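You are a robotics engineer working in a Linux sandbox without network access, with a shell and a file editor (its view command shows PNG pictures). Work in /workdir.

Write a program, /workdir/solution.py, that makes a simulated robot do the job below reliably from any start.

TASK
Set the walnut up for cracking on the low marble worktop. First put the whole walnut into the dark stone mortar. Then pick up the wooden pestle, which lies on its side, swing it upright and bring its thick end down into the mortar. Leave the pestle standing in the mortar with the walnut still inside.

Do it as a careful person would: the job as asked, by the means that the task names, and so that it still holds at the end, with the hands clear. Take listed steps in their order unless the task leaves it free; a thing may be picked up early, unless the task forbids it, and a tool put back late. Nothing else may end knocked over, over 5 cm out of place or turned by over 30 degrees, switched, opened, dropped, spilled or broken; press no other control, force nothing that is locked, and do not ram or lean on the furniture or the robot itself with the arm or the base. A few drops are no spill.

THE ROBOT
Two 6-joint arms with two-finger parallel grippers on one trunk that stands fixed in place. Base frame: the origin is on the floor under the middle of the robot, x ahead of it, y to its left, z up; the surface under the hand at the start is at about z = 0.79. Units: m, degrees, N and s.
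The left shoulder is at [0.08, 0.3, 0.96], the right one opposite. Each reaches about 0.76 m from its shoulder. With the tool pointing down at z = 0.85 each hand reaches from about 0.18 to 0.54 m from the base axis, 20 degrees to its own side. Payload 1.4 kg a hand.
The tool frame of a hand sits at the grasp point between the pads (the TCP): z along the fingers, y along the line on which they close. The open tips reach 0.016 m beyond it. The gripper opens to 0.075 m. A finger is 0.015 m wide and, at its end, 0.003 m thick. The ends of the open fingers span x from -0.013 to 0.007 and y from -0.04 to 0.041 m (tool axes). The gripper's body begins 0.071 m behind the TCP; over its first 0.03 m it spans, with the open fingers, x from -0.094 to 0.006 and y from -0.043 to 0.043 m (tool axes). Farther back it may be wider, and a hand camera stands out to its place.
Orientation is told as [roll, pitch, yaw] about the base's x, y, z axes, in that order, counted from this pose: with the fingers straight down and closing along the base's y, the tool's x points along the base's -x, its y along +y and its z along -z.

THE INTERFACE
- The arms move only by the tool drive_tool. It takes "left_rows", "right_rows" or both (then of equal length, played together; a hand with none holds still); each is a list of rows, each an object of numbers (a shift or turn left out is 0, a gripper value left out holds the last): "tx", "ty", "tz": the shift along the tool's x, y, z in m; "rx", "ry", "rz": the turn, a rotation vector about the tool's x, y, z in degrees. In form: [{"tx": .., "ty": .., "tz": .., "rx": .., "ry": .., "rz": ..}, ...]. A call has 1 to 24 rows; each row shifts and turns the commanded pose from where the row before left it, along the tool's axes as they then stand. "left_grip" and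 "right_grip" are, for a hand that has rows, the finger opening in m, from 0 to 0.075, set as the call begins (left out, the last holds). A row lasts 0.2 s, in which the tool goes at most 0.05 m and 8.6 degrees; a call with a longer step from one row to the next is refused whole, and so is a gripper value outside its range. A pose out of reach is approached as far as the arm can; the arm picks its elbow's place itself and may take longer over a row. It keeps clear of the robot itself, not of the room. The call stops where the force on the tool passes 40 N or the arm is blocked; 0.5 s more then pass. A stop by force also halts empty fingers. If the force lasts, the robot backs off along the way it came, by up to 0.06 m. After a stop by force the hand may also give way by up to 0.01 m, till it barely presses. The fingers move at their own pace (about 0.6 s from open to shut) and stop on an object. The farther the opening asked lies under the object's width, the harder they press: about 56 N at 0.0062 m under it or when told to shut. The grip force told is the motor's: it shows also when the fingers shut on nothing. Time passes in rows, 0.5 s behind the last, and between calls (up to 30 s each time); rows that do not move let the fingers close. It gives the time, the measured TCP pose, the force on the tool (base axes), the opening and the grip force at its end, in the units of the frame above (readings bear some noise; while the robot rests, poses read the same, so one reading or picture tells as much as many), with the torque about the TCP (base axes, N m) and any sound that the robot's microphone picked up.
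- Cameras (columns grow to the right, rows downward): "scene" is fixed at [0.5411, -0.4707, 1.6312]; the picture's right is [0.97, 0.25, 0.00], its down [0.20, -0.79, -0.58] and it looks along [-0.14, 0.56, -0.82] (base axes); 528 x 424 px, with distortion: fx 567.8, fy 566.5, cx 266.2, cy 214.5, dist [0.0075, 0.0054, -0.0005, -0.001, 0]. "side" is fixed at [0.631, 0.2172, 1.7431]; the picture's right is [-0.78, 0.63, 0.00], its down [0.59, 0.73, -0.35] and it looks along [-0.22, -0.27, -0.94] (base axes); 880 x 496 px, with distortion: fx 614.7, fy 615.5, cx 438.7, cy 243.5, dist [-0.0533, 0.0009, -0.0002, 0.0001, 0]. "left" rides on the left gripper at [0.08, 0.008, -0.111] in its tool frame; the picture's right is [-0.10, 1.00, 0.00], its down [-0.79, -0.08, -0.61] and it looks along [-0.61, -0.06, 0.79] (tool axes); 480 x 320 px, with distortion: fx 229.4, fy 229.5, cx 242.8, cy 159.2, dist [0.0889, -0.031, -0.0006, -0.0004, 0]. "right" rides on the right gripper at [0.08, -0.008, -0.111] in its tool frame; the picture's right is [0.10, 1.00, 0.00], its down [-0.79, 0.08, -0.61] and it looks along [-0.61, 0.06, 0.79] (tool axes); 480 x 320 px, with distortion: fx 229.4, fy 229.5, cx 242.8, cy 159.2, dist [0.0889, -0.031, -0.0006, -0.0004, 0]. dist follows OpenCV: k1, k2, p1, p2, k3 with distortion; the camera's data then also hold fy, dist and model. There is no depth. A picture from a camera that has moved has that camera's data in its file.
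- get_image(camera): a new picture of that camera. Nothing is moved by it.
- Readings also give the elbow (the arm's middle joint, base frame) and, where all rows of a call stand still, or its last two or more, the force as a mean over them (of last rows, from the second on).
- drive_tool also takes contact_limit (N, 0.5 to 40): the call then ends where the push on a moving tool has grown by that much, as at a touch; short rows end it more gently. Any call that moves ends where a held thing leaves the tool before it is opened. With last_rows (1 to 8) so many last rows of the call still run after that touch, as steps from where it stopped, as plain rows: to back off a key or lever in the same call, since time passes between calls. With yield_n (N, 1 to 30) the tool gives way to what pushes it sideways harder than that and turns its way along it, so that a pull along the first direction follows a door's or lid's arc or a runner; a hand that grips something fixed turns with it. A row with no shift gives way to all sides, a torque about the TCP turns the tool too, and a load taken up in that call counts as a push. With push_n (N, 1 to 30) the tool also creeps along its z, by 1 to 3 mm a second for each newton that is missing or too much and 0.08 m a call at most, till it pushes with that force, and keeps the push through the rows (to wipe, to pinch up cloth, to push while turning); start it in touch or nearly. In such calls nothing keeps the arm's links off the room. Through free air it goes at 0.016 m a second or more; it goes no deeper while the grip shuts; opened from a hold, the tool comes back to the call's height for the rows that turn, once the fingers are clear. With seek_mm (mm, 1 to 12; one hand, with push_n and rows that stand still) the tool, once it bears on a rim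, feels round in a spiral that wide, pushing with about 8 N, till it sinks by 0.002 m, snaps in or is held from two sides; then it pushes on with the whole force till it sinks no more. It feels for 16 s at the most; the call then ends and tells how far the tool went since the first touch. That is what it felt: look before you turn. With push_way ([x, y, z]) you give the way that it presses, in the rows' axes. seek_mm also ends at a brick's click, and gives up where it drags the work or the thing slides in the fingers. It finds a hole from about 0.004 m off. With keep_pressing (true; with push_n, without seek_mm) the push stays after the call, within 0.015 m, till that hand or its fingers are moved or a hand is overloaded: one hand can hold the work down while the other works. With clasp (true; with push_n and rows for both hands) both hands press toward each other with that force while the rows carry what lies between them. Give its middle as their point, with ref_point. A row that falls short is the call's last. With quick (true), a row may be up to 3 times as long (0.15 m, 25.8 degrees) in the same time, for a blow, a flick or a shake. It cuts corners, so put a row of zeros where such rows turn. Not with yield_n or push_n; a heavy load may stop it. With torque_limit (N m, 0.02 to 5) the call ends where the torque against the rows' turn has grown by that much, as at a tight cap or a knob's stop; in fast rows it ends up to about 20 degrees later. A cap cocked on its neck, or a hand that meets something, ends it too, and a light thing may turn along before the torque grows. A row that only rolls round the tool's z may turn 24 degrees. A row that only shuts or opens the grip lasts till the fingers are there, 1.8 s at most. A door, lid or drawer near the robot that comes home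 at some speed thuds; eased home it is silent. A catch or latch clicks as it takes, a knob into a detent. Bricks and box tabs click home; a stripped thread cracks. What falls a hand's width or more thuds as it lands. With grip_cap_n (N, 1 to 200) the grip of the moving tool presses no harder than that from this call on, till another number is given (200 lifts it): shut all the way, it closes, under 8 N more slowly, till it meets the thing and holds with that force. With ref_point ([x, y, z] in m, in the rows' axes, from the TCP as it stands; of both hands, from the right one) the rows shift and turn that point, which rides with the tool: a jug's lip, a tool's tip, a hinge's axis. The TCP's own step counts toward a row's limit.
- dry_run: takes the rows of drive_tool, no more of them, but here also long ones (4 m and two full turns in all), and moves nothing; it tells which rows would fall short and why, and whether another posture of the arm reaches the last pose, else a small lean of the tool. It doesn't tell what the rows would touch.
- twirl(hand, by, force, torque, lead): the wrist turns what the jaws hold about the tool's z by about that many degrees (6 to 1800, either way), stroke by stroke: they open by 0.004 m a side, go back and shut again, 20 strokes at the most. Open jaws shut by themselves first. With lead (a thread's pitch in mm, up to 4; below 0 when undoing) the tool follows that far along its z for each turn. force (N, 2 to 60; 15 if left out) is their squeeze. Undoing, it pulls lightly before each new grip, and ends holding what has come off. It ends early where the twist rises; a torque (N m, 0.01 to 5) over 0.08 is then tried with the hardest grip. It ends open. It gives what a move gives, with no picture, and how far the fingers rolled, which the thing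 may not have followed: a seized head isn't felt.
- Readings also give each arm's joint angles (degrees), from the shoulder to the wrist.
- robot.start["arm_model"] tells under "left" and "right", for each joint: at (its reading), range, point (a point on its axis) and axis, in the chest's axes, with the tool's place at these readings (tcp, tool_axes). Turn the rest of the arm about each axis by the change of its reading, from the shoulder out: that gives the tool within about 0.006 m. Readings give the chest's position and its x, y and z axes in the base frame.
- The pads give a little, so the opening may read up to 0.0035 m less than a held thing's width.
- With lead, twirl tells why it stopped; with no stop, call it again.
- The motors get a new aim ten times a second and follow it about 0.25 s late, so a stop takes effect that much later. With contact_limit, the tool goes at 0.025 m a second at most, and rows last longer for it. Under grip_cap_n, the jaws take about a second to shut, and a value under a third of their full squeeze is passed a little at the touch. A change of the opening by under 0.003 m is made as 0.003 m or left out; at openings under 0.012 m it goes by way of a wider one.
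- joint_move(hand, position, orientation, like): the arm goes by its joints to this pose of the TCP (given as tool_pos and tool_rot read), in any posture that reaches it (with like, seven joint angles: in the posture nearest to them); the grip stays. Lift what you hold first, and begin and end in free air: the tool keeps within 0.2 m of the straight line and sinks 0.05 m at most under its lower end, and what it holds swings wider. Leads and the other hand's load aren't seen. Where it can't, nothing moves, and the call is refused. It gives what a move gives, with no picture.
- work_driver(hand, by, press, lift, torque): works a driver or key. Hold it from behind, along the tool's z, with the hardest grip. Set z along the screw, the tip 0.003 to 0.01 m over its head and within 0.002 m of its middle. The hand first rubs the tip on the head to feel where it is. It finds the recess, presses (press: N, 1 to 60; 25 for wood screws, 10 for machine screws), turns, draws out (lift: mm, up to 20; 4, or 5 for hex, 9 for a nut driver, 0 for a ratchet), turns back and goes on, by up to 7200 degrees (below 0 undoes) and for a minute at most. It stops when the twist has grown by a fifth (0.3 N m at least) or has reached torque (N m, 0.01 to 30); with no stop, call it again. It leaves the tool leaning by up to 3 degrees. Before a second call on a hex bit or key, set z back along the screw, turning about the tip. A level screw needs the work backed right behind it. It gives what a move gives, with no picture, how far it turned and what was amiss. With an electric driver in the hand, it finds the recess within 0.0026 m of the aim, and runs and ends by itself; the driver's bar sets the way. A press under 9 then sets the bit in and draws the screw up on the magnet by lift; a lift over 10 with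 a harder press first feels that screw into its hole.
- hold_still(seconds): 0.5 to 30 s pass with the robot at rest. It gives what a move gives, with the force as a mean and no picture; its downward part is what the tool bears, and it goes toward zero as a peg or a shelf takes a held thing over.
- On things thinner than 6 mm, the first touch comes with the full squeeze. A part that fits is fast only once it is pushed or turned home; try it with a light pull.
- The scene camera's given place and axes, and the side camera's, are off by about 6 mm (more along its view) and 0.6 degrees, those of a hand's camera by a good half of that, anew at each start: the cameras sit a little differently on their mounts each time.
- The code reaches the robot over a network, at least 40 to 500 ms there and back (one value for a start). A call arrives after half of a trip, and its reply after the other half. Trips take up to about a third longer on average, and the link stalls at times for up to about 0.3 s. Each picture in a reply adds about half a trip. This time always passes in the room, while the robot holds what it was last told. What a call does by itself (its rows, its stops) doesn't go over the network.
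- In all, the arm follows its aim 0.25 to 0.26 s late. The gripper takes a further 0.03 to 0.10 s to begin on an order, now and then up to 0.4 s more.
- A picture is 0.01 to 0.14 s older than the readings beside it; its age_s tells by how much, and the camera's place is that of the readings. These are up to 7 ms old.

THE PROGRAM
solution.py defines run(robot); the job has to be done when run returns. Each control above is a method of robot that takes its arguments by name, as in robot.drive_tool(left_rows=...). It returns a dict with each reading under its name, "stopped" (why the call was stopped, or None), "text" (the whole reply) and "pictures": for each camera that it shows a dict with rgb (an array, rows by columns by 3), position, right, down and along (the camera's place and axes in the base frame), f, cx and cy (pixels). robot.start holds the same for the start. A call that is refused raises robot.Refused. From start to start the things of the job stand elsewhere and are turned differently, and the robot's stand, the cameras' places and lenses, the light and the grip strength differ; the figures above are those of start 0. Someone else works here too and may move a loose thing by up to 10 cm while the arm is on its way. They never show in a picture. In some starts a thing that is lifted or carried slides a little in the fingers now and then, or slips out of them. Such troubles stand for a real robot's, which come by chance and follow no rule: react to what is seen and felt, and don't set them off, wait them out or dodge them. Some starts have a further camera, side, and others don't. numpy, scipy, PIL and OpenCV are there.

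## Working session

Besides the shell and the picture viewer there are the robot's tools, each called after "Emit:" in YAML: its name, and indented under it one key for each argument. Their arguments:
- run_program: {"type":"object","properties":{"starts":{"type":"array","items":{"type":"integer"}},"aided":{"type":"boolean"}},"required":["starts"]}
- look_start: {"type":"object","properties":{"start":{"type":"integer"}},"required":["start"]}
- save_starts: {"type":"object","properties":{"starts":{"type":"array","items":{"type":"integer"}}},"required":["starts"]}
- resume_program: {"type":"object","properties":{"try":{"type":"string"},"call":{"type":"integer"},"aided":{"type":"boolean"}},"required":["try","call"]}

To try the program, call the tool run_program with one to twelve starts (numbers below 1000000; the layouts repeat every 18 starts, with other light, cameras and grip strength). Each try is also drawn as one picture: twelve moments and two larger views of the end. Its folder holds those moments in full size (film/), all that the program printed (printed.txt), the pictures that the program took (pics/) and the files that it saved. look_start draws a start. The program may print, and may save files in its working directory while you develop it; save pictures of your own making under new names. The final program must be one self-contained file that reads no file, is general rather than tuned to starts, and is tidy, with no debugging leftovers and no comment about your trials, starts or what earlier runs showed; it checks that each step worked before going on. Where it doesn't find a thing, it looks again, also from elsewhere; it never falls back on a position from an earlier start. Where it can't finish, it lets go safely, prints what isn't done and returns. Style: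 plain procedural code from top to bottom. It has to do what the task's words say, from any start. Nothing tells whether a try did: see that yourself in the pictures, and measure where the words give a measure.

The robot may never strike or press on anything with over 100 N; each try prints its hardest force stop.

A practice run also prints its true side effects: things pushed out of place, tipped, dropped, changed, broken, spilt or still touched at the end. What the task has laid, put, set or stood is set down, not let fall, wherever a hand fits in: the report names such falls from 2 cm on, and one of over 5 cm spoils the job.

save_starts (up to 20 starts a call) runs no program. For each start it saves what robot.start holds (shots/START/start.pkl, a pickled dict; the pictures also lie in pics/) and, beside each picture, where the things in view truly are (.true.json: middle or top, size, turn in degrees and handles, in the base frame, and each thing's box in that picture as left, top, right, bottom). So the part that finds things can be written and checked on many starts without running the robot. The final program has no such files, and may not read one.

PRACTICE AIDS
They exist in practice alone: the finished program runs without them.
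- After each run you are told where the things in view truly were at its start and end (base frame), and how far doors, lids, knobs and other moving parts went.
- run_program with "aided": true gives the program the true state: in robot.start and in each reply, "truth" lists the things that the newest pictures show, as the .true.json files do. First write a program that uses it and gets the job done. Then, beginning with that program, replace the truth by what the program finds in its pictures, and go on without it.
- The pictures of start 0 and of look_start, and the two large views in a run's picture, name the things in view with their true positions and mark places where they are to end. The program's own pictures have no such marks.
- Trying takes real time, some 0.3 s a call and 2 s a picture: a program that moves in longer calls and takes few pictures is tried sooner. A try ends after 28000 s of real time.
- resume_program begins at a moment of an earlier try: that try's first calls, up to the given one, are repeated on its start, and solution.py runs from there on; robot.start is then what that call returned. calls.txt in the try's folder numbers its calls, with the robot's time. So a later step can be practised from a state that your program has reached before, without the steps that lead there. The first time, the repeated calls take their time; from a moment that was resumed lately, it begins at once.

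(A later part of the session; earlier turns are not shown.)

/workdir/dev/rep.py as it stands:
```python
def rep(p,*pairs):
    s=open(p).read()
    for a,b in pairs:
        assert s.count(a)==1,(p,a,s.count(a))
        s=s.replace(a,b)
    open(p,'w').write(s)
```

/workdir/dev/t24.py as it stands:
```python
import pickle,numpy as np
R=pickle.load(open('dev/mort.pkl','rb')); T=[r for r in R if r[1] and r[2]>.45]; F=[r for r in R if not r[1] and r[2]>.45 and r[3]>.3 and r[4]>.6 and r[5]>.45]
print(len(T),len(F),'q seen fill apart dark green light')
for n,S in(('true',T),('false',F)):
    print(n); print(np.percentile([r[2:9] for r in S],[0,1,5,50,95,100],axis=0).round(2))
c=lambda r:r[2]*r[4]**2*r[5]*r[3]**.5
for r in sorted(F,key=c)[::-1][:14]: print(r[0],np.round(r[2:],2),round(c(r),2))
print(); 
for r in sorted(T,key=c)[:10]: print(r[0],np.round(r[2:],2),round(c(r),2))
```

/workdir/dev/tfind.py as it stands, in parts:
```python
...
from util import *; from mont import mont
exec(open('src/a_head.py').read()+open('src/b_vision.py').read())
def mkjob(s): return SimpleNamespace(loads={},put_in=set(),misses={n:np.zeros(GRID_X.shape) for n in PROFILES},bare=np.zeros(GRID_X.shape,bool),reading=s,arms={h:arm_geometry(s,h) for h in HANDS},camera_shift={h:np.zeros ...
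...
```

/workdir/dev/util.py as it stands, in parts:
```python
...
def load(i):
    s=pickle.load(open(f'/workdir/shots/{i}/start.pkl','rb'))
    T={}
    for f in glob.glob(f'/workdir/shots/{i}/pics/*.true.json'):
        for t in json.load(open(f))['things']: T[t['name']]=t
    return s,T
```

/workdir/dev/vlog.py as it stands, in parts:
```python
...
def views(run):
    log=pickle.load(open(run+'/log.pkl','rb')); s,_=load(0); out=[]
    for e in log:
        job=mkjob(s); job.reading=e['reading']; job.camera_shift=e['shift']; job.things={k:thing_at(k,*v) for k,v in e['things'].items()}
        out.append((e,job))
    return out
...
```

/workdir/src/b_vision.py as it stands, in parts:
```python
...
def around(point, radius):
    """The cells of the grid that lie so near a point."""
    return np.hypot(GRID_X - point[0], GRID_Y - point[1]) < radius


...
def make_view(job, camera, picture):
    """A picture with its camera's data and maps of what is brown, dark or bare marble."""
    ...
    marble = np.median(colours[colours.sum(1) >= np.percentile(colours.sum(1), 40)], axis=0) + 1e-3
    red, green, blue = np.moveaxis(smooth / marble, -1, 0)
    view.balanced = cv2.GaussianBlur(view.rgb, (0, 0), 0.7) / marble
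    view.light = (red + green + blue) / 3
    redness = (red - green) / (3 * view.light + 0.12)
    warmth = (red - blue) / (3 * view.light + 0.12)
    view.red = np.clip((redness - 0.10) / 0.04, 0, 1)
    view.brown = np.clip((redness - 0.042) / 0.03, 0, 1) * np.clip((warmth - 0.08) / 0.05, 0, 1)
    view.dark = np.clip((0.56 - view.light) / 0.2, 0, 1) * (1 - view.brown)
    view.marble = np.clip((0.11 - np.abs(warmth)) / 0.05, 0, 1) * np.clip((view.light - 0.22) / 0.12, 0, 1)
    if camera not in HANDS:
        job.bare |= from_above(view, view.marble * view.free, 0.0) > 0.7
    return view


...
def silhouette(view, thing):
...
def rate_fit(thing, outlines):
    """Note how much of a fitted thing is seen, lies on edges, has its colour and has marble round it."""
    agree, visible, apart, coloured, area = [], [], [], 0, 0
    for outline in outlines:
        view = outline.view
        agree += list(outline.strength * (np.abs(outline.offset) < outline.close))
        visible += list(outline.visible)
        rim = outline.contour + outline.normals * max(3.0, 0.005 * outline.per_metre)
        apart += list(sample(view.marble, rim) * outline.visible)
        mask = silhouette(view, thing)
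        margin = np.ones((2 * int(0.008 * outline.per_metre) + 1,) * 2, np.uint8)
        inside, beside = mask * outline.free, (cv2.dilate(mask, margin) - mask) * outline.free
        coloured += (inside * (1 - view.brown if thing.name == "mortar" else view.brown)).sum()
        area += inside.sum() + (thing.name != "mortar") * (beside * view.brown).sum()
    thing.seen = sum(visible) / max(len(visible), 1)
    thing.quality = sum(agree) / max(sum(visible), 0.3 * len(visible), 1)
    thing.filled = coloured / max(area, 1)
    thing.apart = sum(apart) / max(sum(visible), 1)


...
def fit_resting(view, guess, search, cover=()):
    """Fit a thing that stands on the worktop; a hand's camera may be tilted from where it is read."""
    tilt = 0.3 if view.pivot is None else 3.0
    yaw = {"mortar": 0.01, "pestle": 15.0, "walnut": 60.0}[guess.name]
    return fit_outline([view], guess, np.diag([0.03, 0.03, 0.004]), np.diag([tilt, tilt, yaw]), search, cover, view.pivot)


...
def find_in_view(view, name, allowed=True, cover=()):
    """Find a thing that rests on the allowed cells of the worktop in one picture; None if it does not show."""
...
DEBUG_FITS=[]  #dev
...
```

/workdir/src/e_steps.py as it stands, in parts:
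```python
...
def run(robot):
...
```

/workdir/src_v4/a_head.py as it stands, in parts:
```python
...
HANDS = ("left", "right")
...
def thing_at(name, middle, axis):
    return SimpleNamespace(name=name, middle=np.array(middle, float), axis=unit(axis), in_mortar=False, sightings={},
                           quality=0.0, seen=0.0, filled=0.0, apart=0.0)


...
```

```bash
cd /workdir; cp -r src src_v5; python3 - <<'E'
import sys; sys.path.insert(0,'dev')
from rep import rep
rep('src/b_vision.py',
("""        coloured += (inside * (1 - view.brown if thing.name == "mortar" else view.brown)).sum()
        area += inside.sum() + (thing.name != "mortar") * (beside * view.brown).sum()
""","""        if thing.name == "mortar":      # what is wooden may well be in it or before it
            coloured += (inside * view.dark).sum()
            area += (inside * (1 - 0.8 * view.brown)).sum()
        else:
            coloured += (inside * view.brown).sum()
            area += inside.sum() + (beside * view.brown).sum()
"""))
E
cat dev/vlog.py | head -50; sed -n 1,30p dev/tfind.py; time python3 dev/t23.py; python3 dev/t24.py
```

```text
import sys,pickle; sys.path.insert(0,'dev')
from tfind import *
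def views(run):
    log=pickle.load(open(run+'/log.pkl','rb')); s,_=load(0); out=[]
    for e in log:
        job=mkjob(s); job.reading=e['reading']; job.camera_shift=e['shift']; job.things={k:thing_at(k,*v) for k,v in e['things'].items()}
        out.append((e,job))
    return out
if __name__=='__main__':
    ims=[]
    for a in sys.argv[1:]:
        run,ks=a.split(':'); V=views('runs/'+run)
        for k in (eval(ks+',') if ks else range(len(V))):
            e,job=V[k]; v=make_view(job,e['camera'],e['picture']); fits=[thing_at(*f) for f in e.get('fits',[])]
            im=draw(v,fits,None if e['camera'] in HANDS else np.array(job.things['mortar'].middle)+[0,0,.06] if 'mortar' in job.things else None,half=110,size=400)[:400]
            if e['camera'] not in HANDS: im=im[50:317] if im.shape[0]==400 else im[:267]
            cv2.putText(im,'%s #%d %s'%(run,k,e['camera']),(3,14),0,.45,(0,255,255)); ims.append(im)
    cv2.imwrite('dev/a.png',mont(ims,4))
import sys,time; sys.path.insert(0,'dev')
from util import *; from mont import mont
exec(open('src/a_head.py').read()+open('src/b_vision.py').read())
def mkjob(s): return SimpleNamespace(loads={},put_in=set(),misses={n:np.zeros(GRID_X.shape) for n in PROFILES},bare=np.zeros(GRID_X.shape,bool),reading=s,arms={h:arm_geometry(s,h) for h in HANDS},camera_shift={h:np.zeros(3) for h in HANDS})
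NM={'mortar':'stone mortar','walnut':'walnut','pestle':'pestle'}
if __name__=='__main__':
  ids=eval(sys.argv[1]); E={n:[] for n in NM}; Q={n:[] for n in NM}; F={n:[] for n in NM}; t0=time.time()
  for i in ids:
    s,T=load(i); job=mkjob(s)
    if i==0:
        for h in HANDS:
            p,R=tool_pose(job,h); q,sp=inverse(job.arms[h],p,R); print(q.round(1),sp,s[h+'_joint angles'])
            q=np.array([20,30,60,-20,35,70.]); p,R,_,_=forward(job.arms[h],q); print(inverse(job.arms[h],p,R))
    for c in ['scene','side']:
        if c not in s['pictures']: continue
        v=make_view(job,c,s['pictures'][c]); cover=[]
        for n in ['mortar','pestle','walnut']:
            DEBUG_FITS.clear(); f=find_in_view(v,n,cover=cover); tr=np.array(T[NM[n]]['centre'])
            if n!='walnut' and f: cover=cover+[f]
            for g in DEBUG_FITS:
                if g.quality>0 and np.linalg.norm(g.middle-tr)>0.05: F[n].append((round(g.quality,2),round(g.seen,2),round(float(g.filled),2),round(g.apart,2),round(certainty(g),2),i,c))
            if f is None or np.linalg.norm(f.middle-tr)>0.04 or (n=='pestle' and f.axis[0]<0.99):
                print(i,c,n,'MISS' if f is None else ('BAD',(f.middle-tr).round(3),f.axis.round(2)),[(round(g.quality,2),round(g.seen,2),round(float(g.filled),2),round(g.apart,2)) for g in DEBUG_FITS if g.quality>0 and np.linalg.norm(g.middle-tr)<0.04])
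            else: E[n].append(f.middle-tr); Q[n].append((f.quality,f.seen,f.filled,f.apart,certainty(f)))
  for n in NM:
    e=np.array(E[n])*1e3; print(n,len(e),'mean',e.mean(0).round(1),'sd',e.std(0).round(1),'max',np.abs(e).max(0).round(1),'Qmin',np.min(Q[n],0).round(2),'Qmed',np.median(Q[n],0).round(2))
    print('   false',[tuple(map(lambda a:round(float(a),2) if not isinstance(a,(str,int)) else a,x)) for x in sorted(F[n],key=lambda x:-x[4])[:4]])
  print(time.time()-t0)
def draw(v,things,centre=None,half=60,size=420):
    im=(255*(v.rgb[...,::-1]/255)**.55).astype(np.uint8); im[v.free<.5,0]//=2
484 6 q seen fill apart dark green light
true
[[0.45 0.68 0.73 0.75 0.97 0.   0.04]
 [0.57 0.99 0.78 0.8  0.98 0.   0.04]
 [0.69 1.   0.81 0.89 0.99 0.   0.06]
 [0.91 1.   0.91 1.   1.   0.   0.17]
 [1.   1.   0.96 1.   1.   0.04 0.27]
 [1.   1.   0.98 1.   1.   0.08 0.3 ]]
false
[[0.46 0.41 0.65 0.64 0.76 0.   0.17]
 [0.46 0.41 0.65 0.64 0.77 0.   0.17]
 [0.46 0.41 0.67 0.64 0.79 0.   0.17]
 [0.47 0.5  0.82 0.69 0.99 0.   0.2 ]
 [0.6  0.64 0.93 0.77 1.   0.   0.31]
 [0.62 0.66 0.93 0.78 1.   0.   0.32]]
1004 scene [ 0.47  0.66  0.93  0.64  0.99  0.    0.2   0.28 -0.14] 0.22
018_start540011 #0 scene [ 0.47  0.57  0.92  0.65  0.99  0.    0.2   0.27 -0.14] 0.2
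016_start481237 #0 scene [ 0.62  0.46  0.81  0.67  1.    0.    0.32  0.37 -0.55] 0.18
017_start281711 #0 scene [0.46 0.42 0.84 0.74 0.99 0.   0.17 0.35 0.2 ] 0.15
017_start281711 #0 scene [0.54 0.41 0.74 0.71 0.86 0.   0.17 0.28 0.12] 0.13
015_start40005 #0 scene [ 0.46  0.54  0.65  0.78  0.76  0.    0.28  0.26 -0.15] 0.11

11 scene [ 0.45  1.    0.78  0.75  1.    0.01  0.13  0.68 -0.01] 0.21
27 side [ 0.49  1.    0.78  0.97  1.    0.    0.14  0.46 -0.11] 0.29
27 side [ 0.55  1.    0.78  0.96  1.    0.    0.14  0.46 -0.12] 0.32
016_start845518 #1 side [0.47 1.   0.83 1.   0.98 0.01 0.11 0.77 0.02] 0.33
1013 side [ 0.74  1.    0.73  1.    0.97  0.    0.11  0.62 -0.03] 0.39
1013 side [ 0.74  1.    0.73  1.    0.97  0.    0.11  0.62 -0.03] 0.39
016_start366950 #33 scene [ 0.66  1.    0.8   0.95  0.97  0.    0.26  0.45 -0.04] 0.4
016_start366950 #33 scene [ 0.66  1.    0.8   0.95  0.98  0.    0.26  0.45 -0.04] 0.4
016_start366950 #33 scene [ 0.66  1.    0.8   0.95  0.98  0.    0.26  0.45 -0.04] 0.4
015_start40008 #50 scene [ 0.63  1.    0.86  0.94  1.    0.01  0.23  0.67 -0.04] 0.44
real	0m35.112s
user	1m0.948s
sys	0m3.085s
```

```bash
cd /workdir; cat > dev/t25.py <<'E'
import sys,glob,re,os; sys.path.insert(0,'dev')
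from vlog import *
from multiprocessing import Pool
def one(run):
    out=[]
    for k,(e,job) in enumerate(views(run)):
        if e['camera'] not in HANDS: continue
        ms=[f for f in e.get('fits',[]) if f[0]=='mortar']
        if not ms: continue
        v=make_view(job,e['camera'],e['picture']); g=fit_resting(v,thing_at(*ms[0]),0.005)
        m=(silhouette(v,g)*v.free)>0
        if m.sum()<20: continue
        out.append((run[5:],k,g.quality,g.seen,float(g.filled),g.apart,float(np.median(v.light[m])),float(1-v.brown[m].mean())))
    return out
if __name__=='__main__':
    runs=sorted(r[:-8] for r in glob.glob('runs/01[35678]*/log.pkl'))
    R=sum(Pool(2).map(one,runs),[]); print(len(R)); print(np.percentile([r[2:] for r in R],[0,1,5,50,95,100],axis=0).round(2))
    for r in sorted(R,key=lambda r:r[4])[:12]: print(r[:2],np.round(r[2:],2))
E
python3 dev/t25.py; python3 - <<'E'
import pickle,numpy as np
R=pickle.load(open('/workdir/dev/mort.pkl','rb'))
for r in R:
    if not r[1] and r[2]>.45 and r[3]>.3 and r[5]>.45: print(r[0],np.round(r[2:],2))
E
```

```text
202
[[0.5  0.33 0.38 0.6  0.11 0.79]
 [0.55 0.36 0.38 0.68 0.12 0.81]
 [0.61 0.46 0.51 0.78 0.14 0.84]
 [0.85 0.84 0.82 0.94 0.35 0.96]
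 [0.96 1.   0.94 1.   0.46 1.  ]
 [1.   1.   1.   1.   0.51 1.  ]]
('017_start281711', 10) [0.61 0.65 0.38 0.76 0.5  1.  ]
('017_start231301', 8) [0.77 0.66 0.38 0.9  0.5  0.94]
('018_start720012', 13) [0.88 0.75 0.38 1.   0.51 0.98]
('018_start540011', 7) [0.79 0.76 0.42 1.   0.49 0.99]
('016_start590664', 9) [0.63 0.64 0.47 0.74 0.47 0.99]
('018_start720012', 35) [0.84 0.77 0.48 0.96 0.47 0.89]
('015_start40008', 13) [0.55 0.68 0.48 0.76 0.46 0.97]
('013_start19', 10) [0.6  0.63 0.49 0.89 0.46 0.98]
('013_start23', 9) [0.59 0.69 0.5  0.88 0.47 0.85]
('017_start895506', 7) [0.81 0.64 0.51 0.99 0.46 0.99]
('016_start967075', 9) [0.77 0.73 0.51 0.9  0.46 0.96]
('013_start21', 9) [0.91 0.68 0.52 0.9  0.47 0.96]
013_start21 #39 side [ 0.54  0.36  0.44  0.84  0.66  0.01  0.4   0.29 -0.31]
015_start40005 #0 scene [ 0.46  0.54  0.65  0.78  0.76  0.    0.28  0.26 -0.15]
016_start18205 #34 side [0.52 0.33 0.34 0.99 0.58 0.02 0.67 0.36 0.34]
016_start481237 #0 scene [ 0.62  0.46  0.81  0.67  1.    0.    0.32  0.37 -0.55]
016_start511 #0 scene [0.56 0.37 0.54 1.   0.96 0.   0.41 0.49 0.47]
017_start281711 #0 scene [0.46 0.42 0.84 0.74 0.99 0.   0.17 0.35 0.2 ]
017_start281711 #0 scene [0.54 0.41 0.74 0.71 0.86 0.   0.17 0.28 0.12]
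018_start360004 #0 scene [ 0.58  1.    0.44  1.    0.8   0.67  0.5   0.72 -0.58]
018_start360004 #26 scene [ 0.58  1.    0.44  1.    0.81  0.67  0.5   0.72 -0.58]
018_start540011 #0 scene [ 0.47  0.57  0.92  0.65  0.99  0.    0.2   0.27 -0.14]
3 scene [ 0.5   0.83  0.47  0.85  0.75  0.53  0.47  0.7  -0.57]
26 side [0.57 0.38 0.4  0.92 0.94 0.   0.49 0.41 0.4 ]
1016 side [0.56 0.34 0.33 1.   0.52 0.08 0.69 0.33 0.25]
1004 scene [ 0.47  0.66  0.93  0.64  0.99  0.    0.2   0.28 -0.14]
10 side [0.65 0.36 0.41 0.78 0.69 0.03 0.48 0.36 0.28]
1007 side [0.48 0.37 0.33 1.   0.56 0.03 0.58 0.32 0.3 ]
16 side [0.67 0.32 0.42 0.96 0.67 0.16 0.45 0.26 0.36]
1 scene [ 0.53  0.31  0.57  0.86  0.54  0.    0.45  0.3  -0.31]
```

```bash
cd /workdir; python3 - <<'E'
import sys; sys.path.insert(0,'dev')
from rep import rep
rep('src/b_vision.py',
("""    view.dark = np.clip((0.56 - view.light) / 0.2, 0, 1) * (1 - view.brown)
""","""    view.dark = np.clip(((0.76 if camera in HANDS else 0.58) - view.light) / 0.2, 0, 1) * (1 - view.brown)
"""))
E
cat > dev/t26.py <<'E'
import sys,glob,re,os; sys.path.insert(0,'dev')
from vlog import *
from multiprocessing import Pool
def one(run):
    out=[]
    for k,(e,job) in enumerate(views(run)):
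        if e['camera'] not in HANDS: continue
        ms=[f for f in e.get('fits',[]) if f[0]=='mortar']
        if not ms: continue
        v=make_view(job,e['camera'],e['picture']); ref=thing_at(*ms[0]); r0=fit_resting(v,ref,0.005)
        g=find_in_view(v,'mortar',around(ref.middle,.14))
        out.append((run[5:],k,r0.quality,r0.seen,float(r0.filled),r0.apart,9 if g is None else np.linalg.norm(g.middle-ref.middle),0 if g is None else g.quality))
    return out
if __name__=='__main__':
    runs=sorted(r[:-8] for r in glob.glob('runs/01[35678]*/log.pkl'))
    R=sum(Pool(2).map(one,runs),[]); print(len(R)); print(np.percentile([r[2:] for r in R],[0,1,5,50,95,100],axis=0).round(3))
    for r in sorted(R,key=lambda r:-r[6])[:12]: print(r[:2],np.round(r[2:],3))
E
python3 dev/t26.py; python3 dev/t23.py; python3 dev/t24.py; python3 dev/tfind.py 'list(range(36))+list(range(1000,1020))'
```

```text
202
[[0.502 0.327 0.848 0.601 0.    0.   ]
 [0.545 0.356 0.865 0.679 0.    0.   ]
 [0.609 0.46  0.883 0.78  0.    0.534]
 [0.848 0.839 0.954 0.944 0.    0.847]
 [0.959 1.    0.996 1.    0.026 0.952]
 [0.998 1.    1.    1.    9.    0.998]]
('013_start22', 9) [0.57  0.662 0.997 0.625 9.    0.   ]
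('015_start40010', 23) [0.735 0.689 0.988 0.808 9.    0.   ]
('017_start392414', 75) [0.502 0.622 0.886 0.678 9.    0.   ]
('017_start563404', 34) [0.848 0.359 1.    0.897 9.    0.   ]
('017_start563404', 73) [0.875 0.345 1.    0.911 9.    0.   ]
('017_start563404', 99) [0.869 0.359 1.    0.9   9.    0.   ]
('017_start563404', 125) [0.865 0.356 1.    0.902 9.    0.   ]
('017_start563404', 151) [0.87  0.359 1.    0.897 9.    0.   ]
('017_start563404', 108) [0.924 0.463 0.994 1.    0.034 0.871]
('017_start563404', 134) [0.906 0.453 0.994 0.997 0.026 0.916]
('018_start720012', 3) [0.96  0.327 1.    1.    0.026 0.848]
('017_start563404', 43) [0.937 0.46  0.995 1.    0.023 0.913]
472 5 q seen fill apart dark green light
true
[[0.45 0.68 0.74 0.75 0.97 0.   0.04]
 [0.57 0.99 0.81 0.8  0.98 0.   0.04]
 [0.68 1.   0.84 0.89 0.99 0.   0.07]
 [0.92 1.   0.92 1.   1.   0.   0.18]
 [1.   1.   0.97 1.   1.   0.04 0.27]
 [1.   1.   0.98 1.   1.   0.08 0.3 ]]
false
[[0.46 0.41 0.65 0.64 0.76 0.   0.17]
 [0.46 0.41 0.66 0.64 0.77 0.   0.17]
 [0.46 0.41 0.67 0.65 0.78 0.   0.17]
 [0.47 0.46 0.83 0.71 0.99 0.   0.2 ]
 [0.6  0.63 0.93 0.77 1.   0.   0.31]
 [0.62 0.66 0.94 0.78 1.   0.   0.32]]
1004 scene [ 0.47  0.66  0.94  0.64  0.99  0.    0.2   0.28 -0.14] 0.22
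016_start481237 #0 scene [ 0.62  0.46  0.83  0.67  1.    0.    0.32  0.37 -0.55] 0.2
017_start281711 #0 scene [0.46 0.42 0.87 0.74 0.99 0.   0.17 0.35 0.2 ] 0.16
017_start281711 #0 scene [0.54 0.41 0.74 0.71 0.86 0.   0.17 0.28 0.12] 0.14
015_start40005 #0 scene [ 0.46  0.54  0.65  0.78  0.76  0.    0.28  0.26 -0.15] 0.11

11 scene [ 0.45  1.    0.79  0.75  1.    0.01  0.13  0.68 -0.01] 0.21
27 side [ 0.55  1.    0.79  0.96  0.99  0.    0.14  0.46 -0.12] 0.33
016_start845518 #1 side [0.47 1.   0.84 1.   0.98 0.01 0.11 0.77 0.02] 0.34
1015 scene [ 0.48  1.    0.91  0.97  1.    0.    0.18  0.65 -0.02] 0.39
1015 side [ 0.51  1.    0.89  1.    1.    0.    0.04  0.66 -0.04] 0.4
1013 side [ 0.74  1.    0.74  1.    0.97  0.    0.11  0.62 -0.03] 0.41
1013 side [ 0.74  1.    0.74  1.    0.97  0.    0.11  0.62 -0.03] 0.41
016_start366950 #33 scene [ 0.66  1.    0.82  0.95  0.97  0.    0.26  0.45 -0.04] 0.42
016_start366950 #33 scene [ 0.66  1.    0.82  0.95  0.98  0.    0.26  0.45 -0.04] 0.42
016_start366950 #33 scene [ 0.66  1.    0.82  0.95  0.98  0.    0.26  0.45 -0.04] 0.43
[ 0.3 26.6 93.2 60.1  0.3  0.3] 27.852980262934636 [-0.3, 26.6, 0.0, 93.1, 60.1, 90.3, -0.2]
(array([ 20.,  30.,  60., -20.,  35.,  70.]), np.float64(41.46170538688626))
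[-0.2 26.7 93.3 59.7  0.4 -0.3] 28.304279575070126 [-0.2, 26.8, 0.0, 93.2, 59.7, 89.6, -0.3]
(array([ 20.,  30.,  60., -20.,  35.,  70.]), np.float64(41.44606979582343))
8 side walnut MISS []
11 scene pestle ('BAD', array([ 0.001, -0.013, -0.   ]), array([-1.  ,  0.08, -0.03])) [(np.float64(0.6), np.float64(0.8), 0.72, np.float64(1.0)), (np.float64(0.88), np.float64(0.76), 0.81, np.float64(1.0)), (np.float64(0.86), np.float64(0.76), 0.81, np.float64(1.0)), (np.float64(0.62), np.float64(0.79), 0.73, np.float64(1.0)), (np.float64(0.72), np.float64(0.75), 0.69, np.float64(0.92))]
15 scene pestle ('BAD', array([-0.002, -0.012, -0.001]), array([-1.  ,  0.09, -0.03])) [(np.float64(0.59), np.float64(0.9), 0.71, np.float64(1.0)), (np.float64(0.79), np.float64(0.83), 0.75, np.float64(1.0)), (np.float64(0.54), np.float64(0.93), 0.57, np.float64(0.96)), (np.float64(0.53), np.float64(0.84), 0.65, np.float64(0.92)), (np.float64(0.49), np.float64(0.88), 0.67, np.float64(0.98)), (np.float64(0.63), np.float64(0.82), 0.62, np.float64(0.94))]
19 scene pestle ('BAD', array([-0.01 ,  0.014, -0.001]), array([-0.99,  0.15, -0.03])) [(np.float64(0.74), np.float64(0.7), 0.74, np.float64(1.0)), (np.float64(0.85), np.float64(0.69), 0.86, np.float64(0.96)), (np.float64(0.54), np.float64(0.67), 0.55, np.float64(0.92)), (np.float64(0.83), np.float64(0.69), 0.82, np.float64(0.92))]
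32 scene pestle ('BAD', array([-0.002, -0.007,  0.   ]), array([-0.98,  0.17, -0.03])) [(np.float64(0.54), np.float64(0.39), 0.76, np.float64(1.0)), (np.float64(0.66), np.float64(0.4), 0.86, np.float64(0.81)), (np.float64(0.58), np.float64(0.58), 0.55, np.float64(0.96)), (np.float64(0.73), np.float64(0.4), 0.86, np.float64(0.78)), (np.float64(0.48), np.float64(0.41), 0.74, np.float64(0.99))]
1000 scene walnut MISS []
1004 scene pestle ('BAD', array([ 0.   , -0.017, -0.   ]), array([-0.99,  0.12, -0.03])) [(np.float64(0.6), np.float64(0.74), 0.75, np.float64(1.0)), (np.float64(0.72), np.float64(0.74), 0.85, np.float64(0.9)), (np.float64(0.6), np.float64(0.79), 0.62, np.float64(0.97)), (np.float64(0.57), np.float64(0.73), 0.7, np.float64(0.84)), (np.float64(0.51), np.float64(0.74), 0.61, np.float64(0.91)), (np.float64(0.72), np.float64(0.74), 0.79, np.float64(0.87))]
1013 scene pestle ('BAD', array([-0.002, -0.006, -0.001]), array([-1.  ,  0.08, -0.03])) [(np.float64(0.55), np.float64(0.76), 0.67, np.float64(1.0)), (np.float64(0.83), np.float64(0.72), 0.75, np.float64(0.99)), (np.float64(0.53), np.float64(0.77), 0.63, np.float64(0.97)), (np.float64(0.77), np.float64(0.71), 0.69, np.float64(0.9)), (np.float64(0.6), np.float64(0.75), 0.64, np.float64(0.96))]
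mortar 112 mean [ 1.2 -0.4  1.4] sd [5.4 6.7 1.6] max [12.9 21.8  4.9] Qmin [0.55 0.68 0.74 0.8  0.33] Qmed [0.93 1.   0.92 1.   0.75]
   false [(0.47, 0.66, 0.94, 0.64, 0.22, 1004, 'scene'), (0.31, 1.0, 0.84, 0.87, 0.19, 1019, 'scene'), (0.37, 0.61, 0.86, 0.77, 0.17, 27, 'scene'), (0.4, 0.63, 0.89, 0.69, 0.17, 1004, 'scene')]
walnut 110 mean [ 0.6 -0.7 -0.1] sd [5.7 7.9 0.2] max [15.1 33.1  0.6] Qmin [0.7  0.34 0.7  0.93 0.3 ] Qmed [0.97 1.   0.87 1.   0.69]
   false [(1.0, 0.41, 0.7, 1.0, 0.32, 1006, 'side'), (1.0, 0.4, 0.71, 1.0, 0.32, 1006, 'side'), (0.69, 1.0, 0.68, 0.89, 0.29, 10, 'side'), (0.66, 1.0, 0.69, 0.86, 0.27, 10, 'side')]
pestle 106 mean [ 2.3  0.2 -0.8] sd [5.7 7.1 0.3] max [14.7 19.7  1.4] Qmin [0.59 0.79 0.69 0.57 0.3 ] Qmed [0.97 1.   0.85 1.   0.61]
   false [(0.9, 0.44, 0.88, 0.94, 0.43, 9, 'side'), (0.92, 0.34, 0.88, 0.99, 0.41, 1005, 'side'), (0.82, 0.38, 0.85, 0.96, 0.35, 1005, 'side'), (0.71, 0.33, 0.78, 0.96, 0.24, 9, 'side')]
118.45870304107666
```

```bash
cd /workdir; for a in 013_start22:9 015_start40010:23 017_start392414:75 018_start720012:3; do r=${a%:*}; k=${a#*:}; grep -n "#$k mortar" runs/$r/trace.txt | cut -c1-170; done; cat > dev/t27.py <<'E'
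import sys,glob,re,os; sys.path.insert(0,'dev')
from vlog import *
for run,k in (('013_start22',9),('015_start40010',23),('017_start392414',75),('018_start720012',3)):
    e,job=views('runs/'+run)[k]; ref=thing_at(*[f for f in e['fits'] if f[0]=='mortar'][0])
    for lvl in (.56,.66,.76):
        v=make_view(job,e['camera'],e['picture']); v.dark=np.clip((lvl-v.light)/.2,0,1)*(1-v.brown)
        DEBUG_FITS.clear(); g=find_in_view(v,'mortar',around(ref.middle,.14))
        print(run,k,lvl,[(np.linalg.norm(g.middle-ref.middle).round(3),round(g.quality,2),round(g.seen,2),round(float(g.filled),2),round(g.apart,2)) for g in DEBUG_FITS].__repr__().replace('np.float64',''))
E
python3 dev/t27.py; python3 dev/vlog.py 013_start22:9 015_start40010:23 017_start392414:75 018_start720012:3
```

```text
32:close #9 mortar [0.7527 0.023  0.8481] [0.01 0.02 1.  ] q 0.50 seen 0.67 fill 1.00 apart 0.61 strain 1.2 vs truth [-2. -1.  0.]
88:close #23 mortar [ 0.6924 -0.0129  0.8551] [-0.04  0.03  1.  ] q 0.73 seen 0.70 fill 0.96 apart 0.80 strain 1.2 vs truth [ 1. -7.  7.]
281:close #75 mortar [ 0.687  -0.0073  0.8469] [ 0.01 -0.    1.  ] q 0.48 seen 0.63 fill 0.98 apart 0.67 strain 1.1 
13:from hand #3 mortar [ 0.6966 -0.0362  0.8404] [0.02 0.01 1.  ] q 0.94 seen 0.33 fill 1.00 apart 1.00 strain 1.0 
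013_start22 9 0.56 [((0.118), (0.25), (1.0), 0.92, (0.59)), ((0.066), (0.25), (0.89), 0.92, (0.62)), ((0.0), (0.5), (0.67), 0.9, (0.61)), ((0.004), (0.45), (0.68), 0.89, (0.59))]
013_start22 9 0.66 [((0.0), (0.5), (0.67), 0.99, (0.61)), ((0.004), (0.45), (0.68), 0.98, (0.59)), ((0.119), (0.25), (1.0), 0.95, (0.59)), ((0.066), (0.28), (0.84), 0.99, (0.64))]
013_start22 9 0.76 [((0.004), (0.45), (0.68), 0.99, (0.59)), ((0.119), (0.25), (1.0), 0.96, (0.59)), ((0.038), (0.26), (0.78), 1.0, (0.61)), ((0.066), (0.36), (0.5), 0.95, (0.46))]
015_start40010 23 0.56 [((0.0), (0.73), (0.7), 0.88, (0.8)), ((0.058), (0.33), (0.86), 0.91, (0.68)), ((0.056), (0.32), (0.53), 0.58, (0.83)), ((0.136), (0.22), (0.88), 0.72, (0.66))]
015_start40010 23 0.66 [((0.0), (0.73), (0.68), 0.98, (0.81)), ((0.06), (0.29), (0.85), 0.97, (0.73)), ((0.138), (0.16), (0.89), 0.93, (0.54)), ((0.061), (0.26), (0.49), 0.77, (0.75))]
015_start40010 23 0.76 [((0.035), (0.32), (0.76), 0.99, (0.73)), ((0.087), (0.3), (0.93), 0.97, (0.7)), ((0.051), (0.29), (0.53), 0.94, (0.73)), ((0.136), (0.22), (0.88), 0.78, (0.66))]
017_start392414 75 0.56 [((0.0), (0.48), (0.63), 0.55, (0.67)), ((0.064), (0.21), (0.82), 0.66, (0.52))]
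017_start392414 75 0.66 [((0.0), (0.51), (0.64), 0.82, (0.66)), ((0.065), (0.22), (0.82), 0.9, (0.52)), ((0.048), (0.34), (0.49), 0.58, (0.85)), ((0.022), (0.42), (0.57), 0.74, (0.64))]
017_start392414 75 0.76 [((0.062), (0.24), (0.81), 0.93, (0.53)), ((0.045), (0.32), (0.75), 0.9, (0.77)), ((0.048), (0.33), (0.49), 0.63, (0.84))]
018_start720012 3 0.56 [((0.107), (0.13), (0.51), 0.27, (1.0)), ((0.026), (0.85), (0.3), 0.96, (1.0)), ((0.009), (0.94), (0.32), 0.98, (1.0)), ((0.0), (0.94), (0.33), 0.98, (1.0))]
018_start720012 3 0.66 [((0.111), (0.35), (0.34), 0.4, (1.0)), ((0.026), (0.85), (0.3), 0.99, (1.0))]
018_start720012 3 0.76 [((0.096), (0.3), (0.32), 0.56, (1.0)), ((0.026), (0.85), (0.3), 1.0, (1.0)), ((0.076), np.float32(0.16), (0.16), 0.96, (0.64))]
```

View /workdir/dev/a.png

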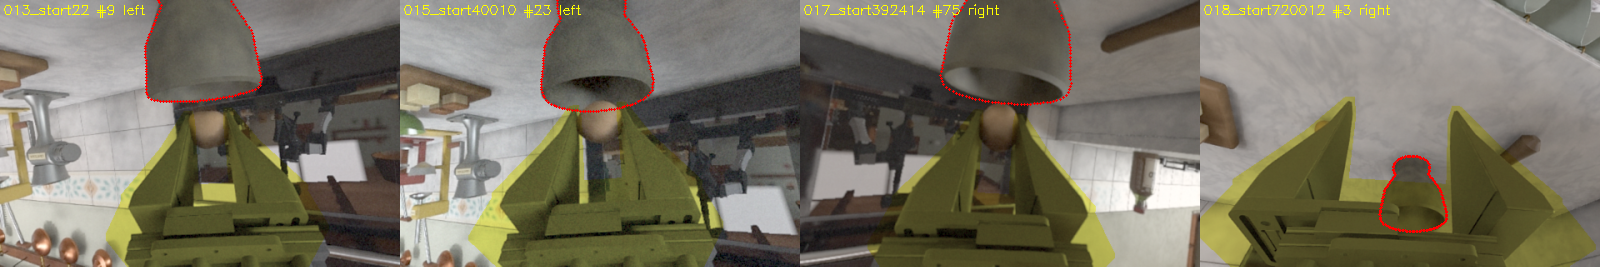

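```bash
cd /workdir; sed -i 's/(0.76 if camera in HANDS else 0.58)/(0.67 if camera in HANDS else 0.58)/' src/b_vision.py; python3 dev/t26.py; cat dev/t12.py; grep -n "stand \|leaned\|let go\|out of reach\|stretched" runs/018_start720012/trace.txt runs/016_start590664/trace.txt | cut -c1-330
```

```text
202
[[0.502 0.327 0.716 0.601 0.    0.   ]
 [0.545 0.356 0.721 0.679 0.    0.   ]
 [0.609 0.46  0.795 0.78  0.    0.545]
 [0.848 0.839 0.926 0.944 0.    0.845]
 [0.959 1.    0.98  1.    0.023 0.952]
 [0.998 1.    1.    1.    9.    0.998]]
('017_start563404', 34) [0.848 0.359 0.999 0.897 9.    0.   ]
('017_start563404', 73) [0.875 0.345 1.    0.911 9.    0.   ]
('017_start563404', 99) [0.869 0.359 0.999 0.9   9.    0.   ]
('017_start563404', 125) [0.865 0.356 0.999 0.902 9.    0.   ]
('017_start563404', 151) [0.87  0.359 0.999 0.897 9.    0.   ]
('017_start563404', 108) [0.924 0.463 0.975 1.    0.041 0.889]
('017_start563404', 121) [0.937 0.456 0.977 1.    0.032 0.887]
('017_start563404', 30) [0.927 0.467 0.978 1.    0.026 0.871]
('018_start720012', 3) [0.96  0.327 0.998 1.    0.026 0.848]
('017_start563404', 82) [0.954 0.46  0.978 1.    0.025 0.878]
('017_start563404', 17) [0.958 0.477 0.98  1.    0.023 0.874]
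('017_start563404', 147) [0.913 0.463 0.978 1.    0.021 0.891]
import sys; sys.path.insert(0,'dev')
from tfind import *
exec(open('src/c_plan.py').read())
s,T=load(0); job=mkjob(s)
print('release height/pitch, stand score per hand over mortar places')
for y in np.arange(.14,-.29,-.07):
    row=[]
    for x in np.arange(.36,.81,.055):
        job.things={'mortar':resting('mortar',x,y)}; c=[]
        r=min(plan_walnut_release(job,h,PAD)[0] for h in HANDS)
        c=[plan_stand(job,h,pestle_in_hand(WAIST,0))[0] for h in HANDS]
        row.append('%3s %4.1f %4.1f'%('%d'%((r-.836)*1e3) if r<9 else '--',*c))
    print('y %5.2f'%y,' |'.join(row))
runs/018_start720012/trace.txt:122:stand 4.23 [0.0, 60.0, 19.0, 0.026] [-0.72 -0.36 -0.  ]
runs/018_start720012/trace.txt:140:    c86 t142 l n7  -> [0.7485, -0.0192, 0.888] [-40.5, -73.5, 11.3] gap 0.0222 F[4.0, -2.8, -4.3]  left hand out of reach, approached as far as the arm can: row 7 (row 7: the arm is stretched; short by 0.004 m and 2.0 degrees)
runs/018_start720012/trace.txt:141:leaned
runs/018_start720012/trace.txt:145:let go
runs/016_start590664/trace.txt:112:stand 3.75 [0.0, 60.0, 20.0, 0.022] [-0.61  0.11 -0.  ]
runs/016_start590664/trace.txt:131:    c78 t117 l n7  -> [0.7601, -0.0225, 0.9223] [-65.4, -79.6, 36.7] gap 0.0228 F[0.3, -2.2, 0.1]  left hand out of reach, approached as far as the arm can: row 7 (row 7: the arm is stretched; short by 0.005 m and 2.0 degrees)
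runs/016_start590664/trace.txt:132:leaned
runs/016_start590664/trace.txt:136:let go
```

```bash
cd /workdir; sed -n 118,150p runs/018_start720012/trace.txt | cut -c1-250; sed -n 110,138p runs/016_start590664/trace.txt | cut -c1-250; grep -h "^stand " runs/01[678]*/trace.txt | cut -c1-60 | sort -k2 -n | head -50
```

```text
    c75 t117 l n5  -> [0.4369, 0.0801, 0.8393] [3.1, -2.6, -88.7] gap 0.0222 F[0.3, -0.5, -2.2] 
[(np.float32(0.89), 0), (np.float32(0.88), 2), (np.float32(0.91), 2), ((0.37), 15), ((0.1), 30)]
held #31 pestle [0.4369 0.1086 0.835 ] [ 0.02 -1.    0.  ] q 0.89 seen 0.27 fill 0.94 apart 1.00 strain 0.6 
load [0.0287 0.     0.0028] [-0.999  0.     0.044] -> [0.0287 0.0005 0.003 ] [-0.999 -0.005  0.041]
stand 4.23 [0.0, 60.0, 19.0, 0.026] [-0.72 -0.36 -0.  ]
  travel 13 -0.004 [0.027 0.056]
    c77 t123 l n23  -> [0.7073, -0.0242, 1.0894] [179.8, -88.1, 152.3] gap 0.0222 F[-1.6, 0.3, -0.8] 
still? scene 0.001 #32 mortar [ 0.6996 -0.0385  0.8463] [ 0. -0.  1.] q 1.00 seen 0.93 fill 0.96 apart 1.00 strain 0.2 
  travel 1 -0.042 [0.127 0.068]
    c79 t126 r n12  -> [0.5065, -0.1183, 1.08] [-0.1, -35.5, 22.2] gap 0.0440 F[-2.9, -0.2, -1.6] 
from hand #33 mortar [ 0.694  -0.0392  0.8429] [ 0.03 -0.01  1.  ] q 0.95 seen 1.00 fill 0.97 apart 1.00 strain 0.6 
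sighted #33 pestle [ 0.7012 -0.0263  1.0706] [-0.04  0.04  1.  ] q 0.77 seen 0.69 fill 0.66 apart 0.74 strain 2.8 
sighted #33 pestle [ 0.7012 -0.0263  1.0711] [-0.04  0.04  1.  ] q 0.79 seen 0.69 fill 0.66 apart 0.74 strain 1.4 
sighted #33 pestle [ 0.7003 -0.0299  1.047 ] [-0.04  0.03  1.  ] q 0.46 seen 0.76 fill 0.59 apart 0.71 strain 1.9 
  seen-kin [-10.  -1.  11.] tilt kin 0.5 seen 3.2
    c81 t128 l n3  -> [0.7217, -0.0287, 1.072] [24.7, -88.7, -52.5] gap 0.0222 F[-15.4, 7.2, -3.8] 
    c82 t130 l n9  -> [0.7257, -0.0267, 1.0099] [27.8, -88.8, -55.5] gap 0.0222 F[-6.8, 2.1, 0.8] 
    c83 t132 l n5  -> [0.7318, -0.0209, 0.9772] [40.4, -88.7, -68.0] gap 0.0222 F[0.8, -1.7, 0.5] 
    c84 t137 l n20 {'push_n': 3, 'push_way': [1.0, -0.015, 0.017]} -> [0.7336, -0.025, 0.9522] [161.4, -88.3, 170.0] gap 0.0222 F[-3.6, 1.3, 2.6] 
first touch [0.032 0.008 0.016]
    c85 t140 l n12 {'push_n': 3, 'push_way': [1.0, -0.009, -0.028]} -> [0.7293, -0.0292, 0.9343] [169.9, -87.7, 161.2] gap 0.0222 F[-3.7, 1.3, 3.0] 
slid [ 0.028  0.003 -0.002]
    c86 t142 l n7  -> [0.7485, -0.0192, 0.888] [-40.5, -73.5, 11.3] gap 0.0222 F[4.0, -2.8, -4.3]  left hand out of reach, approached as far as the arm can: row 7 (row 7: the arm is stretched; short by 0.004 m and 2.0 degrees)
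leaned
    c87 t143 l n4 {'left_grip': 0.03, 'grip_cap_n': 200} -> [0.758, -0.0146, 0.9353] [-55.7, -77.7, 26.9] gap 0.0302 F[-4.5, 0.4, 2.8] 
    c88 t145 l n4 {'left_grip': 0.06, 'grip_cap_n': 200} -> [0.7579, -0.0141, 0.9287] [-54.3, -77.4, 25.6] gap 0.0602 F[-4.2, 1.1, 1.8] 
    c89 t147 l n7  -> [0.7214, 0.015, 0.9482] [-45.5, -75.1, 17.7] gap 0.0602 F[5.7, -2.4, -2.4] 
let go
  travel 2 -0.003 [0.025 0.061]
    c90 t151 l n18  -> [0.4086, 0.3006, 0.9551] [-0.4, -12.5, -0.5] gap 0.0602 F[0.0, -0.4, 3.1] 
    c91 t152 l n2  -> [0.4044, 0.3018, 0.9447] [0.6, -9.7, -0.3] gap 0.0602 F[2.3, 0.8, 2.1] 
  travel 1 -0.107 [0.188 0.133]
    c92 t155 r n12  -> [0.4056, -0.2982, 0.9379] [-0.6, -8.9, 0.9] gap 0.0440 F[3.2, 0.9, 0.6] 
held #29 pestle [0.494  0.1978 0.835 ] [ 0.71  0.71 -0.06] q 0.87 seen 0.26 fill 0.80 apart 1.00 strain 0.7 
load [0.0325 0.     0.0031] [-0.996  0.     0.084] -> [ 0.0311 -0.0002  0.0016] [-0.994  0.002  0.113]
stand 3.75 [0.0, 60.0, 20.0, 0.022] [-0.61  0.11 -0.  ]
  travel 13 -0.004 [0.022 0.056]
    c67 t98 l n24  -> [0.7048, -0.0278, 1.1156] [177.2, -82.2, 154.6] gap 0.0228 F[-14.4, 7.8, -4.2] 
    c68 t99 l n1  -> [0.7078, -0.0299, 1.0989] [176.3, -83.3, 155.4] gap 0.0228 F[3.0, -2.2, 1.6] 
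    c69 t100 l n2  -> [0.7119, -0.0331, 1.0763] [177.7, -84.5, 154.1] gap 0.0228 F[-2.4, 1.0, 0.6] 
still? scene 0.002 #31 mortar [ 0.7025 -0.0379  0.8519] [ 0. -0.  1.] q 1.00 seen 0.54 fill 0.88 apart 1.00 strain 0.1 
still? side 0.001 #31 mortar [ 0.6986 -0.0508  0.8475] [0. 0. 1.] q 0.88 seen 0.68 fill 0.83 apart 0.87 strain 0.1 
  travel 1 -0.051 [0.143 0.077]
    c72 t104 r n8  -> [0.5154, -0.1218, 1.0188] [0.4, -44.0, 21.3] gap 0.0440 F[-7.8, -3.9, -4.0] 
from hand #32 mortar [ 0.6956 -0.0397  0.8399] [0.04 0.01 1.  ] q 0.77 seen 1.00 fill 1.00 apart 0.92 strain 1.4 
sighted #32 pestle [ 0.7021 -0.0378  1.054 ] [-0.03  0.02  1.  ] q 0.65 seen 0.64 fill 0.59 apart 0.52 strain 2.1 
sighted #32 pestle [ 0.702  -0.0376  1.0551] [-0.03  0.02  1.  ] q 0.66 seen 0.64 fill 0.59 apart 0.52 strain 1.5 
sighted #32 pestle [ 0.7036 -0.0408  1.0443] [-0.05  0.07  1.  ] q 0.48 seen 0.68 fill 0.58 apart 0.45 strain 2.7 
  seen-kin [-14.  -2.   9.] tilt kin 1.0 seen 2.2
    c74 t106 l n2  -> [0.7262, -0.0353, 1.0772] [175.0, -86.0, 156.4] gap 0.0228 F[-9.3, 4.0, -1.2] 
    c75 t108 l n9  -> [0.7314, -0.0308, 1.0132] [172.5, -86.4, 159.3] gap 0.0228 F[-6.5, 2.7, -0.3] 
    c76 t110 l n5  -> [0.7369, -0.0262, 0.9757] [169.9, -87.4, 162.2] gap 0.0228 F[5.2, -3.5, 0.4] 
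    c77 t114 l n20 {'push_n': 3, 'push_way': [0.999, -0.008, -0.045]} -> [0.739, -0.0316, 0.9416] [178.0, -84.0, 153.1] gap 0.0228 F[-4.3, 1.1, 2.6] 
first touch [0.032 0.006 0.002]
    c78 t117 l n7  -> [0.7601, -0.0225, 0.9223] [-65.4, -79.6, 36.7] gap 0.0228 F[0.3, -2.2, 0.1]  left hand out of reach, approached as far as the arm can: row 7 (row 7: the arm is stretched; short by 0.005 m and 2.0 degrees)
leaned
    c79 t118 l n4 {'left_grip': 0.031, 'grip_cap_n': 200} -> [0.7637, -0.0196, 0.9419] [-81.1, -80.4, 52.3] gap 0.0308 F[-4.5, 2.0, 2.6] 
    c80 t120 l n4 {'left_grip': 0.06, 'grip_cap_n': 200} -> [0.7634, -0.0192, 0.9365] [-76.6, -80.2, 47.9] gap 0.0596 F[-2.4, 0.3, 3.0] 
    c81 t122 l n7  -> [0.7286, 0.0106, 0.9652] [-68.4, -79.6, 40.4] gap 0.0596 F[10.6, -4.5, -1.2] 
let go
  travel 2 -0.003 [0.019 0.061]
    c82 t127 l n20  -> [0.4039, 0.301, 0.9498] [-0.1, -10.7, -0.2] gap 0.0596 F[-2.2, -1.2, 1.1] 
stand -inf [-60.0, -180.0, -97.0, 0.027] [ 0.33 -0.57 -0.  ]
stand 3.48 [0.0, -120.0, 12.0, 0.028] [ 0.18  0.54 -0.  ]
stand 3.5 [0.0, -150.0, 18.0, 0.021] [ 0.54  0.   -0.  ]
stand 3.51 [0.0, 90.0, 18.0, 0.022] [-0.24 -0.24 -0.  ]
stand 3.53 [0.0, 90.0, 25.0, 0.026] [ 0. -0. -0.]
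stand 3.64 [15.0, 120.0, 15.0, 0.024] [ 0.32 -0.54 -0.  ]
stand 3.69 [0.0, 120.0, 15.0, 0.021] [ 0.72 -0.72 -0.  ]
stand 3.75 [0.0, 60.0, 20.0, 0.022] [-0.61  0.11 -0.  ]
stand 3.81 [45.0, 120.0, 24.0, 0.027] [ 0.  -0.6 -0. ]
stand 3.82 [-30.0, -120.0, 28.0, 0.028] [ 0.72 -0.36 -0.  ]
stand 3.86 [0.0, 90.0, 23.0, 0.025] [ 0.18 -0.54 -0.  ]
stand 3.93 [0.0, 60.0, 41.0, 0.027] [-0.54  0.09 -0.  ]
stand 3.96 [0.0, -120.0, 25.0, 0.027] [ 0.31  0.54 -0.  ]
stand 3.99 [0.0, -120.0, 25.0, 0.026] [ 0.18  0.54 -0.  ]
stand 4.01 [0.0, -120.0, 19.0, 0.029] [ 0.18  0.72 -0.  ]
stand 4.05 [30.0, -30.0, 18.0, 0.023] [-0.54  0.9  -0.  ]
stand 4.07 [45.0, 150.0, 21.0, 0.027] [ 0.69 -0.57 -0.  ]
stand 4.09 [0.0, -60.0, 26.0, 0.028] [ 0.11  0.58 -0.  ]
stand 4.09 [0.0, -90.0, 43.0, 0.027] [ 0.18  0.54 -0.  ]
stand 4.09 [0.0, 90.0, 35.0, 0.028] [-0.36 -0.43 -0.  ]
stand 4.2 [30.0, -30.0, 17.0, 0.024] [-0.54  1.08 -0.  ]
stand 4.23 [0.0, 60.0, 19.0, 0.026] [-0.72 -0.36 -0.  ]
stand 4.23 [0.0, 60.0, 39.0, 0.026] [-0.9  0.1 -0. ]
stand 4.32 [0.0, -150.0, 27.0, 0.026] [ 0.9  -0.18 -0.  ]
stand 4.42 [0.0, 60.0, 42.0, 0.026] [-1.08  0.01 -0.  ]
stand 4.5 [0.0, -90.0, 23.0, 0.026] [ 0.36  0.9  -0.  ]
stand 4.58 [0.0, 90.0, 33.0, 0.026] [-0.54 -0.9  -0.  ]
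stand 4.58 [30.0, 120.0, 31.0, 0.024] [ 0.87 -1.22  0.  ]
stand 4.59 [0.0, -60.0, 34.0, 0.028] [ 0.    1.08 -0.  ]
stand 4.6 [0.0, -90.0, 38.0, 0.026] [ 0.9   0.72 -0.  ]
stand 4.73 [0.0, -90.0, 39.0, 0.04] [-0.54  1.08 -0.  ]
stand 4.74 [0.0, -90.0, 42.0, 0.028] [ 0.54  1.08 -0.  ]
stand 4.82 [0.0, -90.0, 42.0, 0.027] [ 0.72  1.08 -0.  ]
```

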